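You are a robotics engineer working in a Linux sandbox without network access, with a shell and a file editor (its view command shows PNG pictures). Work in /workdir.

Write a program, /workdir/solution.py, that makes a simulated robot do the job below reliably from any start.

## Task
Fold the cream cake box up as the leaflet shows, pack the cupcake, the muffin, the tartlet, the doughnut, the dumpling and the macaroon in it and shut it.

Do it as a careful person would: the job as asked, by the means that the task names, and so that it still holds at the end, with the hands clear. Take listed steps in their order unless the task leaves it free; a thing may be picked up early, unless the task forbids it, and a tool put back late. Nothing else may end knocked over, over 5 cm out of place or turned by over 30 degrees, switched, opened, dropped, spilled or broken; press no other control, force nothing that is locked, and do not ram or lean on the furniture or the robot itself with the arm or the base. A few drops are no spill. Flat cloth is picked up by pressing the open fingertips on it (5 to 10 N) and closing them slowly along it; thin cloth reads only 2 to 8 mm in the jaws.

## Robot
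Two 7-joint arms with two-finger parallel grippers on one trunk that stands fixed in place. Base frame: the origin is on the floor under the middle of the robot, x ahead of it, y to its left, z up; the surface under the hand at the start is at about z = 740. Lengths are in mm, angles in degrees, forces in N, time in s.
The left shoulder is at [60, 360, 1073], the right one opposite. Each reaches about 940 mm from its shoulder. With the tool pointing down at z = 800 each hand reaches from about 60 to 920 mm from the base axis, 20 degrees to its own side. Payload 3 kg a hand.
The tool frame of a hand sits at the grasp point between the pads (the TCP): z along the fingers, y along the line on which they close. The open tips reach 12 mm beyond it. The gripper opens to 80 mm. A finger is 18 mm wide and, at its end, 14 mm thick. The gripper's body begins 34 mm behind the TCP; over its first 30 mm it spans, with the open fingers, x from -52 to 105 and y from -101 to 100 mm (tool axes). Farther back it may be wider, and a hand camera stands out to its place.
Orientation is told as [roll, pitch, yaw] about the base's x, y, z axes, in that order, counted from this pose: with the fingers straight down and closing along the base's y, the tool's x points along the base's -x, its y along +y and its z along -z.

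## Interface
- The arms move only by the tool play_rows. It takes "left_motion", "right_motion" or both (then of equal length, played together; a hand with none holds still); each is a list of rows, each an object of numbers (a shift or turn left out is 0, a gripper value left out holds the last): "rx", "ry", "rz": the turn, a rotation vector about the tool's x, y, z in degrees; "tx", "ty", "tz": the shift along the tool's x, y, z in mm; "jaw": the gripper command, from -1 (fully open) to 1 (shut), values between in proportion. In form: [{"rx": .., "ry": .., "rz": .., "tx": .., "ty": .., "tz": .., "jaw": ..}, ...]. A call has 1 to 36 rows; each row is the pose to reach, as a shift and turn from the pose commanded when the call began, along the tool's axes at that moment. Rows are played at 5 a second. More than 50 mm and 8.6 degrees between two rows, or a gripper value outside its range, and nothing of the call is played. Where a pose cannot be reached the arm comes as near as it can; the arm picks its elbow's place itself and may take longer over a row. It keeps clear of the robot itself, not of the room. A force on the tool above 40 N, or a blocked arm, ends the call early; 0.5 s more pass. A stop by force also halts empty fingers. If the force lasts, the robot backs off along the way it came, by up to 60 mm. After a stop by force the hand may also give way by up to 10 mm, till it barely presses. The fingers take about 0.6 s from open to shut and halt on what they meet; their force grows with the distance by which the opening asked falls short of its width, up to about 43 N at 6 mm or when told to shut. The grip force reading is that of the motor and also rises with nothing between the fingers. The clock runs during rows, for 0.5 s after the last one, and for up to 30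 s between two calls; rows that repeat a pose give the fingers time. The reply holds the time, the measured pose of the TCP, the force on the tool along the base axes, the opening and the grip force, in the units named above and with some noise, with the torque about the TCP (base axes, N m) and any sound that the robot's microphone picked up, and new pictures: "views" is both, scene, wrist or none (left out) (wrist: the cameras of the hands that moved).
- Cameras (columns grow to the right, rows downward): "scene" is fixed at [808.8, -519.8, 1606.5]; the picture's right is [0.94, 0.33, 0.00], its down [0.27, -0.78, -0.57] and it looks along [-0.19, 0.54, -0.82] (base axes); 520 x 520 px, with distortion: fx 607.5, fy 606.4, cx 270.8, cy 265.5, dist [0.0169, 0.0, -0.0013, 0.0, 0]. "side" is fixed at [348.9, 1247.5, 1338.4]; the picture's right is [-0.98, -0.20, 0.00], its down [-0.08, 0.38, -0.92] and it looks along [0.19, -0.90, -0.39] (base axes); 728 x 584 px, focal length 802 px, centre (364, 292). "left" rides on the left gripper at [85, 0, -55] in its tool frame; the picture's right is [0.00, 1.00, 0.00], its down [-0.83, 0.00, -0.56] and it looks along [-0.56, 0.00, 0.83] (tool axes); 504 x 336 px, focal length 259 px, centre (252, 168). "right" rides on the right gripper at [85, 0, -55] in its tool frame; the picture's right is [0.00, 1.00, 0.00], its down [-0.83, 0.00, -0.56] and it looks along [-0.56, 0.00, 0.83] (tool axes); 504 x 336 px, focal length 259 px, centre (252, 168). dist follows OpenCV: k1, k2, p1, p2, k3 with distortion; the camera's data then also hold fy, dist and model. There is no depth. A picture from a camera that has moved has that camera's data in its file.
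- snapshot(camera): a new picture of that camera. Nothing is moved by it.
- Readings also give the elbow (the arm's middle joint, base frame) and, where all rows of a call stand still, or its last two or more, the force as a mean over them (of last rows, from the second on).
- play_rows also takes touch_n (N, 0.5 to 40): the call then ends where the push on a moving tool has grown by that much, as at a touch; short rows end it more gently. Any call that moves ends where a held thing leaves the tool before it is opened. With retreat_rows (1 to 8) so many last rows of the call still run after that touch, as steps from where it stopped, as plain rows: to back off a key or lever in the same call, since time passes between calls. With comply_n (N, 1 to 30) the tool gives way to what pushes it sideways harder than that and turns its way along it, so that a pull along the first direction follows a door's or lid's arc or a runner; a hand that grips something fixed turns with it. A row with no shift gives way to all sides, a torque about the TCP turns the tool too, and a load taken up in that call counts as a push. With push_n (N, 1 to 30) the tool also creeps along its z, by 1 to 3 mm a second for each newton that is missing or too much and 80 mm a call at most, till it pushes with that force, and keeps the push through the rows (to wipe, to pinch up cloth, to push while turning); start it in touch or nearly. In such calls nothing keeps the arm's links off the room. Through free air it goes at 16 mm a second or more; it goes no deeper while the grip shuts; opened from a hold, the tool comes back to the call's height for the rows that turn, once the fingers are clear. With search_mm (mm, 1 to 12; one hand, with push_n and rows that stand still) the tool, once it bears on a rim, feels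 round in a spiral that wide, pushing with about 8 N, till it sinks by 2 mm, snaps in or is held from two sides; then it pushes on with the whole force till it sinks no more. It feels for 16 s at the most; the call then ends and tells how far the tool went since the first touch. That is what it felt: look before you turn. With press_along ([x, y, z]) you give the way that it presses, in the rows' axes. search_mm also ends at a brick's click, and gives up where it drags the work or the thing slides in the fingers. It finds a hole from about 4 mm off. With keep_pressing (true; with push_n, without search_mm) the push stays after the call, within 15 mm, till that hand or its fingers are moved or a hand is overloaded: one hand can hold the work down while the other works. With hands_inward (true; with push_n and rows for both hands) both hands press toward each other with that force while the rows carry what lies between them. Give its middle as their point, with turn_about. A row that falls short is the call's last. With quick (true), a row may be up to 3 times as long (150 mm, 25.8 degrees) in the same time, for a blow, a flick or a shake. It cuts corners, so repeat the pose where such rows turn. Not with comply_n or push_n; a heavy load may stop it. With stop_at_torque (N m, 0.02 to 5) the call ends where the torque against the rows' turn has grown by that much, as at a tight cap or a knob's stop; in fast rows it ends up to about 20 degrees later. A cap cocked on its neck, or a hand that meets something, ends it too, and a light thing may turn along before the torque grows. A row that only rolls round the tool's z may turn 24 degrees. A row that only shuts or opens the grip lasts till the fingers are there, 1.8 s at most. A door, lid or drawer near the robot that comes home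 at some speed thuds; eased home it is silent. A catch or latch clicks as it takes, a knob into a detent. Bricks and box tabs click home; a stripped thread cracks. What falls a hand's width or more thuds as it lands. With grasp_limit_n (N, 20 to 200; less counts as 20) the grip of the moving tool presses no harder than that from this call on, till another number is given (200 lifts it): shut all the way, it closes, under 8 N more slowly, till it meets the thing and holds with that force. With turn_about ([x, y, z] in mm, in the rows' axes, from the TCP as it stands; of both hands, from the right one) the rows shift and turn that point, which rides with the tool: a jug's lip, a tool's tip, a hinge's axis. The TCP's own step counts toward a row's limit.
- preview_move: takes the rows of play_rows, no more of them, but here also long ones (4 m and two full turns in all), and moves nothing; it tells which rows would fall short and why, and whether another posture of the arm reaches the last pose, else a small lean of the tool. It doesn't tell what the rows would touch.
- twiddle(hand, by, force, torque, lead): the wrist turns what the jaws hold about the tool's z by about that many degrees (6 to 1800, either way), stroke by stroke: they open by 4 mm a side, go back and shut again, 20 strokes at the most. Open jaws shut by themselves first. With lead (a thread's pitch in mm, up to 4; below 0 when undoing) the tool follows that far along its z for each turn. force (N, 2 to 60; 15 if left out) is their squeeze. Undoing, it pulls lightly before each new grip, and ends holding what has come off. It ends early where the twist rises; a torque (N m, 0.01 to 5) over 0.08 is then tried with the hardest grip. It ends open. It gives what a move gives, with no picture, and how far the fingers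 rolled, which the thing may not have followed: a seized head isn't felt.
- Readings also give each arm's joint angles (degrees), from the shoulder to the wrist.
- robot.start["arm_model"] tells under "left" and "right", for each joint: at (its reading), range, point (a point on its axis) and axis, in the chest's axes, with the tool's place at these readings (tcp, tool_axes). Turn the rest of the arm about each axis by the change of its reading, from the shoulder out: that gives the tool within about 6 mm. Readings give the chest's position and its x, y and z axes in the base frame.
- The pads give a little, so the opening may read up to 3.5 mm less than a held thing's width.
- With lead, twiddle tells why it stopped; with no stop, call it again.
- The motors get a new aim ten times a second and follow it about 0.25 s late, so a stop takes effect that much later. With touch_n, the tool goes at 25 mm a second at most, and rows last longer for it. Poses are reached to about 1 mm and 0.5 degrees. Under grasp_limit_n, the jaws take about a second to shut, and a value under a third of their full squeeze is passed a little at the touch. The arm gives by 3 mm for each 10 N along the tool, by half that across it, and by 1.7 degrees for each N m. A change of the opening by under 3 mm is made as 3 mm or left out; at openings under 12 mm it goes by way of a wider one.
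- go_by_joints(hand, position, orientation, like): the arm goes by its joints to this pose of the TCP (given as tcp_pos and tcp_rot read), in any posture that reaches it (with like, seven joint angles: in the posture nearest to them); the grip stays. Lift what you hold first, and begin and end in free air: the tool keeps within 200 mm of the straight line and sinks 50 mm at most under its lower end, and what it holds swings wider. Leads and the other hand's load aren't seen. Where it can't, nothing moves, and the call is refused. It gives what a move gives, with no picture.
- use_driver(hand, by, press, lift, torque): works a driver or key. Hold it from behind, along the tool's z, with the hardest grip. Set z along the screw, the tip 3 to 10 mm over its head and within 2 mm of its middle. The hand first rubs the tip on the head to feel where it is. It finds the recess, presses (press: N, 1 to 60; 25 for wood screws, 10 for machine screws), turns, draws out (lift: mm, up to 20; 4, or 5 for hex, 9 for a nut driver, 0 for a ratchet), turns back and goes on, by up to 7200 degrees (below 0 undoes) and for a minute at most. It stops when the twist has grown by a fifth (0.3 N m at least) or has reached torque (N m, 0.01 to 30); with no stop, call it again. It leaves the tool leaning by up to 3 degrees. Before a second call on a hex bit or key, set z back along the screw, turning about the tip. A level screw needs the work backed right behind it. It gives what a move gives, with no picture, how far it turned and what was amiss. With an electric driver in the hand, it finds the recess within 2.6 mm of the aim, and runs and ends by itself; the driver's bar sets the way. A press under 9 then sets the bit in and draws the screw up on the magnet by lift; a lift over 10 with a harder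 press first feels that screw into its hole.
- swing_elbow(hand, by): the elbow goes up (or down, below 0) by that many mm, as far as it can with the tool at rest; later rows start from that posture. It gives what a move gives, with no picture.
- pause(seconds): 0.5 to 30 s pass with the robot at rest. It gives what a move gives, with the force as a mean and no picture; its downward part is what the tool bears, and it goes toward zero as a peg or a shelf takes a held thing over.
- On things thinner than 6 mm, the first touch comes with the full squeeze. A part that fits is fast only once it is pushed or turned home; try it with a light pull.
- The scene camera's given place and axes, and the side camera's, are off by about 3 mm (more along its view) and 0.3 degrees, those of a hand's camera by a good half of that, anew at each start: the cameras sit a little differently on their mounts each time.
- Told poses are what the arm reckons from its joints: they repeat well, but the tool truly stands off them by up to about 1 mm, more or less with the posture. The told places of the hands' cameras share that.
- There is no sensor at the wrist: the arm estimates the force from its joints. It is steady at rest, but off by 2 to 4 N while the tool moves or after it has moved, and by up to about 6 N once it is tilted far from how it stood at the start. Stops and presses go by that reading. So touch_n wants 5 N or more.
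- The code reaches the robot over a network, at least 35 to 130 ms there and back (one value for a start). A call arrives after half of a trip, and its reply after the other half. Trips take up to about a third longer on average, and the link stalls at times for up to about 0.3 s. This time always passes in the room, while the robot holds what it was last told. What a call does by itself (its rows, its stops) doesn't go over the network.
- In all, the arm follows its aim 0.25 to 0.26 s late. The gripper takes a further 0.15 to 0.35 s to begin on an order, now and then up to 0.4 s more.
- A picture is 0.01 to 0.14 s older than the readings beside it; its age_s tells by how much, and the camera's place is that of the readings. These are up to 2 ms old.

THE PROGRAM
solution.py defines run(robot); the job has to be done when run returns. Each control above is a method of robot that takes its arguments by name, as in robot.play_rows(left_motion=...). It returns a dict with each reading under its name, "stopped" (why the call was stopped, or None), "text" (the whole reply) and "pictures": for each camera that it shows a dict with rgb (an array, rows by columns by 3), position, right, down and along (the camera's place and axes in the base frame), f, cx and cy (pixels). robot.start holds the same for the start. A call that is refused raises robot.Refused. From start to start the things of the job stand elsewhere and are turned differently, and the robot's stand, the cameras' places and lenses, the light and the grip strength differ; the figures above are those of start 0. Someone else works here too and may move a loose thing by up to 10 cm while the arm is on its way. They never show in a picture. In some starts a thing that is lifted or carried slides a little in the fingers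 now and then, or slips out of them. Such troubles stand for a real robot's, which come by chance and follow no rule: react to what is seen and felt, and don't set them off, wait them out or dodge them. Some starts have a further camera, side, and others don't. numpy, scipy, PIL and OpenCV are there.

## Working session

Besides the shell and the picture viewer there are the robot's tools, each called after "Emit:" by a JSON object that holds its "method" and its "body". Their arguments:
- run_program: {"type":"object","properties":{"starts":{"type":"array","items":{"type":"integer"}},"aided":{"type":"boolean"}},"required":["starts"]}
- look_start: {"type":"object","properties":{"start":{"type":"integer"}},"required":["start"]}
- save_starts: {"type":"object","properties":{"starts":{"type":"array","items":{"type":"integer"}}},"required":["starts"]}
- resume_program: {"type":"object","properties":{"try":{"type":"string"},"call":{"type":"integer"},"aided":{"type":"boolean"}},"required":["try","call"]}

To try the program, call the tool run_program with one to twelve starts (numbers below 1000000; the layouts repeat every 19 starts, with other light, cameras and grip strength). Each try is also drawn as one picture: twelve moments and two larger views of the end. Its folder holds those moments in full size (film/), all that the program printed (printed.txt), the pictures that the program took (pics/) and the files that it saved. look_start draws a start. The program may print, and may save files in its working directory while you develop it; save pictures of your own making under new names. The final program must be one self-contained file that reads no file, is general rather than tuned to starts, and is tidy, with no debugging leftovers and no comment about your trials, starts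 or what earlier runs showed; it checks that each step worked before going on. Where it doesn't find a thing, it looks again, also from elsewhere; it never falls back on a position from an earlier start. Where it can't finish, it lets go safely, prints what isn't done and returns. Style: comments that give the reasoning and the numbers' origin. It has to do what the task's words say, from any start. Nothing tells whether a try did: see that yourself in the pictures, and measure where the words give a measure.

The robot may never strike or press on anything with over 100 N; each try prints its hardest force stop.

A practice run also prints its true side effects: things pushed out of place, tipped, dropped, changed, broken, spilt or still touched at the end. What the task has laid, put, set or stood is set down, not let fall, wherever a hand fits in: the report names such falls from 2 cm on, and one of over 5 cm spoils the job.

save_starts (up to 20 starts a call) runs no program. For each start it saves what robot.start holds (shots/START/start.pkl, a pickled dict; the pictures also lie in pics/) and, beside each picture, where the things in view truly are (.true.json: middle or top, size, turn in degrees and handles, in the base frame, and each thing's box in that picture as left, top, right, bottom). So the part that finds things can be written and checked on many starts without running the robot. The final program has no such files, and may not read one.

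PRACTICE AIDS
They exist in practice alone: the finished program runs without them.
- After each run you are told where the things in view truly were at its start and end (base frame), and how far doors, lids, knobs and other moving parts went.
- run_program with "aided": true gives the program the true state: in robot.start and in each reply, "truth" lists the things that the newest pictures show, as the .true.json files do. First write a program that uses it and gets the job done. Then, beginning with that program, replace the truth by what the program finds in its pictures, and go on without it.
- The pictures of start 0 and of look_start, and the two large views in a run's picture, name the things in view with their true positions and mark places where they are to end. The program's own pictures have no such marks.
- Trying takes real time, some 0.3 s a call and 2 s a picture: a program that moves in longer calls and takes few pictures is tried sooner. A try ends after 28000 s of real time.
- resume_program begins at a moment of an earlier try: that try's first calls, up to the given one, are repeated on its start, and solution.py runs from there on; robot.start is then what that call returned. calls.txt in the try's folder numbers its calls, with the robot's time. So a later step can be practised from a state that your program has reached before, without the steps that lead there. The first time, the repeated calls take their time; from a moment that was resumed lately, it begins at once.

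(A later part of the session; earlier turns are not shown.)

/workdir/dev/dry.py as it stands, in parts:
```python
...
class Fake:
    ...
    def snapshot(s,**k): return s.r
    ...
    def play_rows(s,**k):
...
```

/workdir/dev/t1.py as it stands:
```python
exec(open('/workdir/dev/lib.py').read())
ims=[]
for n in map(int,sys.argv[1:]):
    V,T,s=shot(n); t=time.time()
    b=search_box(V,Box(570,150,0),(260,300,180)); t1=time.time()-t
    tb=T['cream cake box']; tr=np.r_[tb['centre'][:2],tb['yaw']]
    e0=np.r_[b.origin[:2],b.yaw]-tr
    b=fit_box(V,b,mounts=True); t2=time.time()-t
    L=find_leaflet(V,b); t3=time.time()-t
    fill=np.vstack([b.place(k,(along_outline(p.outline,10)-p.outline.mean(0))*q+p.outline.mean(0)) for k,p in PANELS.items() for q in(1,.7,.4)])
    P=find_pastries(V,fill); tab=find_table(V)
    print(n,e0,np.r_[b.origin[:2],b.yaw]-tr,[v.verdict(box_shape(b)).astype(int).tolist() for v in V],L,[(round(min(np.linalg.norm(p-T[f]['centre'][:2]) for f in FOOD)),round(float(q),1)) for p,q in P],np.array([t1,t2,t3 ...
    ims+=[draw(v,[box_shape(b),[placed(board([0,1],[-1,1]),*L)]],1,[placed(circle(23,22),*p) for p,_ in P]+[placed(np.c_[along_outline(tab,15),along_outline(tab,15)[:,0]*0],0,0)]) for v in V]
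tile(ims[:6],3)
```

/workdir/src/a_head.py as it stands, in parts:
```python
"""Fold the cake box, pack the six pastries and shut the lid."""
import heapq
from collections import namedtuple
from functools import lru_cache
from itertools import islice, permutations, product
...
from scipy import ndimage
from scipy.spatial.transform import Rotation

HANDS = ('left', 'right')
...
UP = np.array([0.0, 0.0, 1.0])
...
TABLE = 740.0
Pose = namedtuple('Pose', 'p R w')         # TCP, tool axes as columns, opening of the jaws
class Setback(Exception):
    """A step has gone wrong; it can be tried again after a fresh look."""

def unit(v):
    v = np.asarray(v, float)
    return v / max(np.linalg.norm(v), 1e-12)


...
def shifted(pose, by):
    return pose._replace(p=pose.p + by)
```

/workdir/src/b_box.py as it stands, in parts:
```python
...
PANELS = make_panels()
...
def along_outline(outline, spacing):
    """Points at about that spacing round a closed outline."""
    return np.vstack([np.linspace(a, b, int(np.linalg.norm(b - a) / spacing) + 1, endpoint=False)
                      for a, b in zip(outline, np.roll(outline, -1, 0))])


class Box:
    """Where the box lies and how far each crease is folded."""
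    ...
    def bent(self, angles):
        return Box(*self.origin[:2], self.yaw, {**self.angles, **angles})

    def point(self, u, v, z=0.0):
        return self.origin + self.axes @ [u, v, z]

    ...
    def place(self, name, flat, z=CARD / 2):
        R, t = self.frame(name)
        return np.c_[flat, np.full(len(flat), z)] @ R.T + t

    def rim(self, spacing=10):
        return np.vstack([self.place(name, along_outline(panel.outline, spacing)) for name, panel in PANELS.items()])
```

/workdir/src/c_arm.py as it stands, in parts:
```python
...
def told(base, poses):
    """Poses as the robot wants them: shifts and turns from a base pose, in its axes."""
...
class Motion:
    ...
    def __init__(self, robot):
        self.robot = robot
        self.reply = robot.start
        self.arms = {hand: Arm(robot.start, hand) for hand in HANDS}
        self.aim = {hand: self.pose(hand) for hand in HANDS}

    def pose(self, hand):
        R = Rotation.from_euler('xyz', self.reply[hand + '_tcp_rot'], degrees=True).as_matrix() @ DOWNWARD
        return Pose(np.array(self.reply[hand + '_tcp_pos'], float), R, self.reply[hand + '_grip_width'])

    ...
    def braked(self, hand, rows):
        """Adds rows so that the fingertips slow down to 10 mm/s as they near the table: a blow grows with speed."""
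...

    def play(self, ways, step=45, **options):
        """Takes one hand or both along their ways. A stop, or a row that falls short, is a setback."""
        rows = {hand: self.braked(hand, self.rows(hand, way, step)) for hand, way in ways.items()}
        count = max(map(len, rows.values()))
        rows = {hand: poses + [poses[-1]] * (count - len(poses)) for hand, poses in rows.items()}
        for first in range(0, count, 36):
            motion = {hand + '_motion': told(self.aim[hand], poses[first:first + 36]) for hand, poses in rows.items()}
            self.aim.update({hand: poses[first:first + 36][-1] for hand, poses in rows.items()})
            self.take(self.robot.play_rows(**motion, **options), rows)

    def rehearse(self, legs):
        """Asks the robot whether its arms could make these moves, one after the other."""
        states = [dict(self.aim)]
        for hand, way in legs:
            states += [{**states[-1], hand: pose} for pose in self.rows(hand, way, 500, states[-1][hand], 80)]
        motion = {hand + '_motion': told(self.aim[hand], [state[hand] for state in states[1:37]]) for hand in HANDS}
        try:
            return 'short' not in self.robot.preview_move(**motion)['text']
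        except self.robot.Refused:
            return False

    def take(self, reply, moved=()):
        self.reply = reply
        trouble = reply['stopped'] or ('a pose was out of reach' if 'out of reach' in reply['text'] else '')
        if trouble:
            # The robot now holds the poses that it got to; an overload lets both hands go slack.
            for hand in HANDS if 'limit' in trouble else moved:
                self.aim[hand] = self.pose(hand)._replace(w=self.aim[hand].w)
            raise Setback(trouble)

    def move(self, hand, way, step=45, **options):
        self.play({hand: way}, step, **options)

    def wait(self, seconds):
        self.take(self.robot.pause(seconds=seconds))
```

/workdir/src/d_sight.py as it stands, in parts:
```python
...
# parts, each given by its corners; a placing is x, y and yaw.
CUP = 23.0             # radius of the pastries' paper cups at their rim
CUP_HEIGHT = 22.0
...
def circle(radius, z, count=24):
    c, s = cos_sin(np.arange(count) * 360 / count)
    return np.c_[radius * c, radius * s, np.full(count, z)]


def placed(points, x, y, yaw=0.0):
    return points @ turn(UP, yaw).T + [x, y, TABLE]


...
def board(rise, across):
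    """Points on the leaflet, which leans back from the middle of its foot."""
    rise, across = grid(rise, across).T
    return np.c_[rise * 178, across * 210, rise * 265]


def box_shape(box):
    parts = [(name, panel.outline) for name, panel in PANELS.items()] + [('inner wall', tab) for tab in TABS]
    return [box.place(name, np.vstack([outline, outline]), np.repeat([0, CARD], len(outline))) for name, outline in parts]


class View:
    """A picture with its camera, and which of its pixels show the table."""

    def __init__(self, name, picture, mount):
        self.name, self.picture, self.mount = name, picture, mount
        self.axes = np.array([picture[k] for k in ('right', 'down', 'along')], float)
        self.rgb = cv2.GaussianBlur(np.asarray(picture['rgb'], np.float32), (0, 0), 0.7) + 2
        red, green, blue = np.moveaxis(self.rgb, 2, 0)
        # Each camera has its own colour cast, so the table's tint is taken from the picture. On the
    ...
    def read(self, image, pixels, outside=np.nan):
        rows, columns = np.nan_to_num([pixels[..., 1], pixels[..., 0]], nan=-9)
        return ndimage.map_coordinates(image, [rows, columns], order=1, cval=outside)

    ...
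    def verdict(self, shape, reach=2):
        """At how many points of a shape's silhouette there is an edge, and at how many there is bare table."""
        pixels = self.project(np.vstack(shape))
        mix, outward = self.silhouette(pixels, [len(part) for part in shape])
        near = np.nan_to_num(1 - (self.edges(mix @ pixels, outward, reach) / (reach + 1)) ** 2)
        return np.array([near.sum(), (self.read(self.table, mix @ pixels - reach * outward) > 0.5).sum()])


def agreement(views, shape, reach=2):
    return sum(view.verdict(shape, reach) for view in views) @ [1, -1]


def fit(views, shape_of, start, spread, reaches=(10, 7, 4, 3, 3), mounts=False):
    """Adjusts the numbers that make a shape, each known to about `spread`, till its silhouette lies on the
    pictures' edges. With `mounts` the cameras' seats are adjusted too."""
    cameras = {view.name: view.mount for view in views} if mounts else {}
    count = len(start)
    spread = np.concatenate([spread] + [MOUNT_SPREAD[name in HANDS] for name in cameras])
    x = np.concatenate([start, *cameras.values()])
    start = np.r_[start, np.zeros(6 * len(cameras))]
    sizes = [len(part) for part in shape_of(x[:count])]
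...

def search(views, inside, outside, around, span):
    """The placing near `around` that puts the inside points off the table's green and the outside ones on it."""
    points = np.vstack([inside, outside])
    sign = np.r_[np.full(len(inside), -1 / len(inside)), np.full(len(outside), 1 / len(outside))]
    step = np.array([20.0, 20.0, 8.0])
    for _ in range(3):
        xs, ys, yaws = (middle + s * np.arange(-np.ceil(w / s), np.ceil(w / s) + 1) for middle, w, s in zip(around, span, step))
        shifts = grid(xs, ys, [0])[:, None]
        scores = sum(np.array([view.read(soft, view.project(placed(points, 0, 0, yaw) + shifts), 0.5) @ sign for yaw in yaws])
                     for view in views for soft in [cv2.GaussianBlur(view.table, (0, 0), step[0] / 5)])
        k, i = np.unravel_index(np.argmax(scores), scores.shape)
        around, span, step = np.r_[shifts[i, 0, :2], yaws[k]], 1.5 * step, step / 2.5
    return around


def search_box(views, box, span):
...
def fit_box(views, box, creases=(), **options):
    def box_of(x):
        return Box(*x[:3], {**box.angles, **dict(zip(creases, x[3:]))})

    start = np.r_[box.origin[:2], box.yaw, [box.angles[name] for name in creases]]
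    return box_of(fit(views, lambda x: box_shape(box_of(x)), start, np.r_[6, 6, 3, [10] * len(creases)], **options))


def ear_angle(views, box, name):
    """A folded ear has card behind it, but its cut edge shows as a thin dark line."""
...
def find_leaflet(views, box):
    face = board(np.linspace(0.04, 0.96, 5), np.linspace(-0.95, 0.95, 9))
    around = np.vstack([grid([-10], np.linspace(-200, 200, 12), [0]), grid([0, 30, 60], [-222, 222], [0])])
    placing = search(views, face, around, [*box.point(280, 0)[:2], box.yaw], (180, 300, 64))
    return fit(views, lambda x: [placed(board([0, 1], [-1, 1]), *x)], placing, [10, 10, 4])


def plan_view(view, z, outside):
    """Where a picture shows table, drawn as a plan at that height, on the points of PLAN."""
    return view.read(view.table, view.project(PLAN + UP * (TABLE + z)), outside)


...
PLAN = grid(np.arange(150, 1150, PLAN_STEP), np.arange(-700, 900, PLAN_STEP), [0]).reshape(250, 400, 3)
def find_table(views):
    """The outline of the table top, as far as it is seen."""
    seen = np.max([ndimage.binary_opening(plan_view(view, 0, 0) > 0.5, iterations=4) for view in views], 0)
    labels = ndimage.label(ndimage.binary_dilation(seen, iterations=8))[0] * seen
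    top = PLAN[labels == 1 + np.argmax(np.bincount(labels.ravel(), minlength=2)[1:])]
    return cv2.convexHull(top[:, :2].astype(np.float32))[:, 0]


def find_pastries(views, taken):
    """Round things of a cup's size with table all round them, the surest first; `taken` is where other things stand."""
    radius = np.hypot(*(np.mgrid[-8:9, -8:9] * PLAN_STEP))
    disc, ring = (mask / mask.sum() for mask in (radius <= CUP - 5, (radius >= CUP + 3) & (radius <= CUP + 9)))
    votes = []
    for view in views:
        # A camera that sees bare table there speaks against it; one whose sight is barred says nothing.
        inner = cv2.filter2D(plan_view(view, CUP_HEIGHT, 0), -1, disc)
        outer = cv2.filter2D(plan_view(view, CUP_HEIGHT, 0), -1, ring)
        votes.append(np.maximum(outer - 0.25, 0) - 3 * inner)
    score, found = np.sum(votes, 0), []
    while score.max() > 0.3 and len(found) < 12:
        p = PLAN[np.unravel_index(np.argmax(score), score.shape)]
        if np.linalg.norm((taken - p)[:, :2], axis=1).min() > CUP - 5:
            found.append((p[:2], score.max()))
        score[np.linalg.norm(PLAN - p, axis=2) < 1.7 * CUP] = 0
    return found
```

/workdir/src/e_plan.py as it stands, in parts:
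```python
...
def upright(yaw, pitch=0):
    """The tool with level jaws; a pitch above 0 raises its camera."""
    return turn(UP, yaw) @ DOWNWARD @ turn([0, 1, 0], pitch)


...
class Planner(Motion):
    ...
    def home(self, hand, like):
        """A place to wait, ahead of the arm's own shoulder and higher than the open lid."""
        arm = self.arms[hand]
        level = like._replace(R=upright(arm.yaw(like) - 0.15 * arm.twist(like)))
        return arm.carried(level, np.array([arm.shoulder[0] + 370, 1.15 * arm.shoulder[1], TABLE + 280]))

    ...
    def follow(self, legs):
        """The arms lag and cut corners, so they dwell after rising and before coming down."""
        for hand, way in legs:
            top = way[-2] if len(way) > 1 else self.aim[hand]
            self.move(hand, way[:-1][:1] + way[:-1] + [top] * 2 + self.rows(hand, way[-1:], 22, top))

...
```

```bash
cd /workdir && python3 - <<'E'
s=open('src/d_sight.py').read()
for a,b in (("rise * 178, across * 210, rise * 265","rise * 153, across * 212.5, rise * 265"),
 ("def search(views, inside, outside, around, span):","def search(views, inside, outside, around, span, strictness=1):"),
 ("-1 / len(inside)","-strictness / len(inside)"),("+ shifts), 0.5) @ sign","+ shifts), 0) @ sign"),
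 ("[*box.point(280, 0)[:2], box.yaw], (180, 300, 64))","[*box.origin[:2] + [250, 0], 0], (200, 400, 48), 4)")):
    assert a in s,a; s=s.replace(a,b)
open('src/d_sight.py','w').write(s)
s=open('dev/t1.py').read()
s=s.replace("print(n,e0,np.r_[b.origin[:2],b.yaw]-tr,[v.verdict(box_shape(b)).astype(int).tolist() for v in V],L,","print(n,np.r_[b.origin[:2],b.yaw]-tr,L,sum(v.verdict([placed(board([0,1],[-1,1]),*L)]) for v in V),").replace(",np.array([t1,t2,t3,time.time()-t]))",")")
open('dev/t1.py','w').write(s)
E
python3 dev/t1.py $(seq 0 18)
```

```text
0 [-0.3 -0.8  0.1] [830.5 243.5 -11.1] [185.5   2. ] [(3, 1.7), (1, 1.6), (3, 1.6), (3, 1.4), (4, 1.4), (2, 1.0)]
1 [ 1.7 -3.6 -0.2] [747.  -75.2  -1.8] [299.8   4. ] [(3, 1.5), (5, 1.2), (5, 1.2), (3, 1.1), (4, 0.7), (9, 0.5)]
2 [  -6.2  126.9 -176.8] [792.9 123.1   2.1] [248.   4.] [(2, 1.7), (3, 1.6), (4, 1.3), (5, 0.7), (6, 0.5), (1, 0.5)]
3 [ 0.7  1.  -0.4] [914.  252.6 -16.7] [232.1   3. ] [(2, 1.4), (5, 1.4), (4, 1.2), (3, 1.1), (2, 0.9), (7, 0.8), (364, 0.3)]
4 [-0.5 -0.1 -0.4] [838.2 214.1  -2. ] [230.7   1. ] [(3, 1.6), (2, 1.3), (0, 1.2), (1, 1.2), (2, 1.1), (4, 0.9)]
5 [-0.1  1.3 -0.2] [673.2 202.6  -4.5] [297.9   2. ] [(4, 1.7), (1, 1.6), (2, 1.2), (12, 0.5), (2, 0.5), (1, 0.5)]
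6 [ 0.1 -1.   0.2] [749.9 231.5  -4.7] [230.3   2. ] [(4, 1.6), (2, 1.5), (4, 1.3), (5, 1.2), (9, 0.8), (7, 0.5)]
7 [-0.5  0.5  0.1] [733.7 266.9 -13.6] [237.5   3. ] [(4, 1.5), (5, 1.2), (5, 1.2), (3, 1.1), (4, 0.9), (1, 0.5)]
8 [-0.9 -0.8  0.4] [836.5  67.   -6.4] [324.3   5. ] [(1, 1.2), (4, 1.2), (0, 1.2), (1, 0.9), (2, 0.9), (12, 0.4)]
9 [ 0.1 -0.4  0.4] [837.3 334.5  -8.1] [206.9   3. ] [(5, 1.6), (4, 1.6), (3, 1.4), (4, 1.1), (2, 0.9), (3, 0.8)]
10 [-0.9 -0.4 -0.2] [891.4 -18.9  -1.1] [193.   2.] [(2, 1.5), (4, 1.5), (4, 1.2), (1, 1.1), (2, 1.0), (2, 0.5), (600, 0.3)]
11 [ 0.1  0.4 -0.5] [907.1 118.2  10.4] [294.5   3. ] [(2, 1.5), (5, 1.4), (5, 1.4), (5, 1.2), (2, 1.1), (5, 1.0)]
12 [ 0.7 -0.1 -0.3] [660.8 303.5   1.6] [298.9   3. ] [(1, 1.4), (2, 1.2), (1, 0.6), (7, 0.5), (4, 0.5), (3, 0.5)]
13 [ 0.5 -1.3 -0.2] [827.8 176.1  10.4] [286.1   6. ] [(1, 1.9), (4, 1.5), (0, 1.4), (3, 1.3), (1, 1.2), (4, 1.1), (133, 0.3)]
14 [ 1.9 -1.2  0.2] [832.7  90.5   2.5] [239.9   1. ] [(1, 1.4), (2, 1.2), (1, 1.2), (5, 0.7), (4, 0.5), (3, 0.5)]
15 [ 1.3 -0.2  0.1] [760.3 116.5  -3.3] [294.2   3. ] [(3, 1.1), (2, 1.0), (4, 0.6), (1, 0.5), (1, 0.5), (2, 0.5), (217, 0.3)]
16 [ 0.8 -1.2 -0.3] [833.  208.2  -8.7] [268.8   4. ] [(3, 1.2), (4, 1.1), (2, 1.1), (6, 0.7), (5, 0.7), (3, 0.6)]
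17 [ 1.  -1.4  0.5] [798.8 124.8   4.3] [277.9   1. ] [(2, 1.6), (3, 1.6), (1, 1.2), (3, 1.1), (7, 0.5), (8, 0.5)]
18 [ 1.  -1.   0.3] [759.5 231.5 -16.7] [251.8   3. ] [(2, 1.6), (3, 1.3), (2, 1.2), (3, 1.1), (2, 0.5), (32, 0.4), (13, 0.4)]
```

```bash
cd /workdir && cp -r src dev/src_ctx6 && python3 - <<'E'
s=open('src/c_arm.py').read()
a=s.index("    def play(self"); b=s.index("    def rehearse")
s=s[:a]+'''    def play(self, ways, step=45):
        """Takes one hand or both along their ways. A stop, or a row that falls short, is a setback."""
        rows = {hand: self.braked(hand, self.rows(hand, way, step)) for hand, way in ways.items()}
        count, first = max(map(len, rows.values())), 0
        rows = {hand: poses + [poses[-1]] * (count - len(poses)) for hand, poses in rows.items()}
        while first < count:
            motion = {hand + '_motion': told(self.aim[hand], poses[first:first + 36]) for hand, poses in rows.items()}
            reply = self.robot.play_rows(**motion)
            ended = re.search(r'stopped in row (\\d+)', reply['text'])
            first = min(count, first + (max(1, int(ended[1])) if ended else 36))
            self.aim.update({hand: poses[first - 1] for hand, poses in rows.items()})
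            self.take(reply, rows)

'''+s[b:]
a=s.index("    def take(self"); b=s.index("    def wait")
s=s[:a]+'''    def take(self, reply, moved=()):
        self.reply = reply
        self.clicks += reply['text'].count('click')
        trouble = reply['stopped'] or ('a pose was out of reach' if 'out of reach' in reply['text'] else '')
        if trouble:
            # The robot now holds the poses that it got to; an overload lets both hands go slack.
            for hand in HANDS if 'limit' in trouble else moved:
                self.aim[hand] = self.pose(hand)._replace(w=self.aim[hand].w)
            # A light grip is often taken for a lost one; the pictures tell whether it is.
            if 'left the tool' not in trouble:
                raise Setback(trouble)

    def move(self, hand, way, step=45):
        self.play({hand: way}, step)

'''+s[b:]
s=s.replace("        self.reply = robot.start\n","        self.reply = robot.start\n        self.clicks = 0\n")
open('src/c_arm.py','w').write(s)
s=open('src/a_head.py').read()
s=s.replace("import heapq\n","import heapq\nimport re\n").replace("from scipy.spatial.transform","from scipy.spatial import KDTree\nfrom scipy.spatial.transform")
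s=s.replace('''def unit(v):''','''class Unfinished(Exception):
    """A step has failed too often."""


def unit(v):''')
open('src/a_head.py','w').write(s)
s=open('src/d_sight.py').read()
s=s.replace('''        inner = cv2.filter2D(plan_view(view, CUP_HEIGHT, 0), -1, disc)
        outer = cv2.filter2D(plan_view(view, CUP_HEIGHT, 0), -1, ring)
        votes.append(np.maximum(outer - 0.25, 0) - 3 * inner)
''','''        table = plan_view(view, CUP_HEIGHT)
        votes.append(np.maximum(cv2.filter2D(table, -1, ring) - 0.25, 0) - 3 * cv2.filter2D(table, -1, disc))
''').replace("def plan_view(view, z, outside)","def plan_view(view, z)").replace("(TABLE + z)), outside)","(TABLE + z)), 0)").replace("plan_view(view, 0, 0)","plan_view(view, 0)").replace("found.append((p[:2], score.max()))","found.append(p[:2])").replace("score.max() > 0.3 and len(found) < 12","score.max() > 0.4 and len(found) < PASTRIES").replace("CUP = 23.0 ","PASTRIES = 6\nCUP = 23.0 ")
s=s.replace('''def fit(views, shape_of''','''def borne_out(views, shape):
    edges, bare = sum(view.verdict(shape, 3) for view in views)
    return bare < 0.15 * edges


def fit(views, shape_of''')
s=s.replace('''class View:''','''def pastry_shape(x, y):
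    return [placed(np.vstack([circle(17.5, 0), circle(CUP, CUP_HEIGHT), circle(12, 27)]), x, y)]


class View:''')
open('src/d_sight.py','w').write(s)
E
mv src/f_fold.py src/g_fold.py
cat > src/f_look.py <<'E'

# ---------------------------------------------------------------------------- keeping track
CAMERAS = ('scene',) + HANDS               # the side camera isn't always there


class Watcher(Planner):
    """Looks where everything is and how far the creases are folded."""

    def __init__(self, robot):
        super().__init__(robot)
        self.mounts = {name: np.zeros(6) for name in CAMERAS}
        self.table = None
        self.leaflet = np.zeros((0, 3))
        self.loose = []                     # pastries on the table
        self.boxed = []                     # pastries in the box
        self.guesses = []                   # what the last stroke may have made of the creases
        self.holder = None

    def views(self, *names):
        return [View(name, self.robot.snapshot(camera=name)['pictures'][name], self.mounts[name]) for name in names]

    def let_go(self):
        if self.holder:
            hand, self.holder = self.holder.hand, None
            here = self.pose(hand)._replace(w=self.aim[hand].w)
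            self.move(hand, [here, shifted(here, 8 * UP)], 4)

    def look_from(self, goals):
        legs = self.legs(goals)
        if legs is None:
            raise Setback('the hands bar each other')
        self.follow(legs)
        self.wait(0.5)
        return self.views('scene', *goals)

    def look_out(self):
        """Both hands draw back over the ends of the box and look along it, so that no camera's sight is barred."""
        self.let_go()
        middle = self.box.point(0, 30, 300 if self.box.angles['back wall'] > 30 else 235)
        return self.look_from({'left': Pose(middle + [0, 200, 0], upright(-90), 80),
                               'right': Pose(middle + [0, -230, 0], upright(90), 80)})

    def look_round(self, reach):
        """Pictures from high up, `reach` mm ahead of the shoulders, that take in the whole table."""
        homes = {hand: self.home(hand, self.aim[hand]).p for hand in HANDS}
        return self.look_from({hand: Pose(np.array([self.arms[hand].shoulder[0] + reach, 0.7 * p[1], TABLE + 330]), upright(0), 80)
                               for hand, p in homes.items()})

    def survey(self):
        """Finds everything. The flat blank also serves as a target that shows how the cameras sit."""
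        def blank_in(views):
            # From afar, the blank's two ends look much alike.
            both = [fit_box(views, search_box(views, Box(570, 100, yaw), (280, 400, 88))) for yaw in (0, 180)]
            return max(both, key=lambda box: agreement(views, box_shape(box), 4))

        views = [View(name, self.robot.start['pictures'][name], self.mounts[name]) for name in CAMERAS]
        self.box = blank_in(views)
        self.note_leaflet(views)
        views = views[1:] + self.look_round(300)[1:] + self.look_out()
        self.box = fit_box(views, blank_in(views), mounts=True)
        if not borne_out(views, box_shape(self.box)):
            raise Setback('the blank is not to be seen')
        self.note_leaflet(views)
        self.table = find_table(views)
        self.note_pastries(views)

    def note_leaflet(self, views):
        self.things = self.leaflet = placed(board(np.linspace(0, 1, 16), np.linspace(-1, 1, 22)), *find_leaflet(views, self.box))

    def note_pastries(self, views):
        card = [self.box.place(name, k * along_outline(panel.outline, 10) + (1 - k) * panel.outline.mean(0))
                for name, panel in PANELS.items() for k in (1, 0.7, 0.4, 0.1)]
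        self.boxed = find_boxed(views, self.box) if self.box.angles['front wall'] > 80 else []
        self.loose = find_pastries(views, np.vstack(card + [self.leaflet]), self.loose)[:PASTRIES - len(self.boxed)]
        self.avoid(self.loose + self.boxed)

    def avoid(self, pastries):
        self.things = np.vstack([self.leaflet] + [pastry_shape(*p)[0] for p in pastries])

    def look(self):
        """Brings all that is known up to date after a stroke."""
        def shape_at(box):
            best = max((box.bent(guess) for guess in self.guesses + [{}]), key=lambda b: agreement(views, box_shape(b), 6))
            creases = [name for name, angle in best.angles.items()
                       if 'ear' not in name and (angle or any(name in guess for guess in self.guesses))]
            return fit_box(views, best, creases)

        views = self.look_out()
        box = shape_at(self.box)
        if not borne_out(views, box_shape(box)):
            box = shape_at(fit_box(views, search_box(views, self.box, (160, 160, 48))))
            if not borne_out(views, box_shape(box)):
                raise Setback('the box is not to be made out')
        ears = [name for name in PANELS if 'ear' in name and (box.angles[name] or any(name in guess for guess in self.guesses))]
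        self.box = box.bent({name: 90 if 'front' in name and box.angles['front wall'] > 80 else ear_angle(views, box, name)
                             for name in ears})
        self.guesses = []
        self.note_pastries(views)

    def confirm(self, hand):
        """A last, close look before a hand sets to work, in case the box has been moved meanwhile."""
        views = self.views('scene', hand)
        box = fit_box(views, self.box)
        if not borne_out(views, box_shape(box)) or np.linalg.norm(box.rim() - self.box.rim(), axis=1).max() > 12:
            raise Setback('the box has been moved')
        self.box = box
E
python3 - <<'E'
s=open('/workdir/src/d_sight.py').read()
s=s.replace('def find_pastries(views, taken):\n    """Round things of a cup\'s size with table all round them, the surest first; `taken` is where other things stand."""',
'def find_pastries(views, taken, known):\n    """Round things of a cup\'s size with table all round them, the surest first, away from the points `taken`\n    by other things. Those `known` from before stay on the list unless a camera sees that they are gone."""')
s=s.replace("    score, found = np.sum(votes, 0), []","    votes += [0.55 * np.exp(-(np.linalg.norm(PLAN[..., :2] - p, axis=2) / 10) ** 2) for p in known]\n    score, found = np.sum(votes, 0), []")
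s+='''

def find_boxed(views, box):
    return []
'''
open('/workdir/src/d_sight.py','w').write(s)
E
```

```text
(no output)
```

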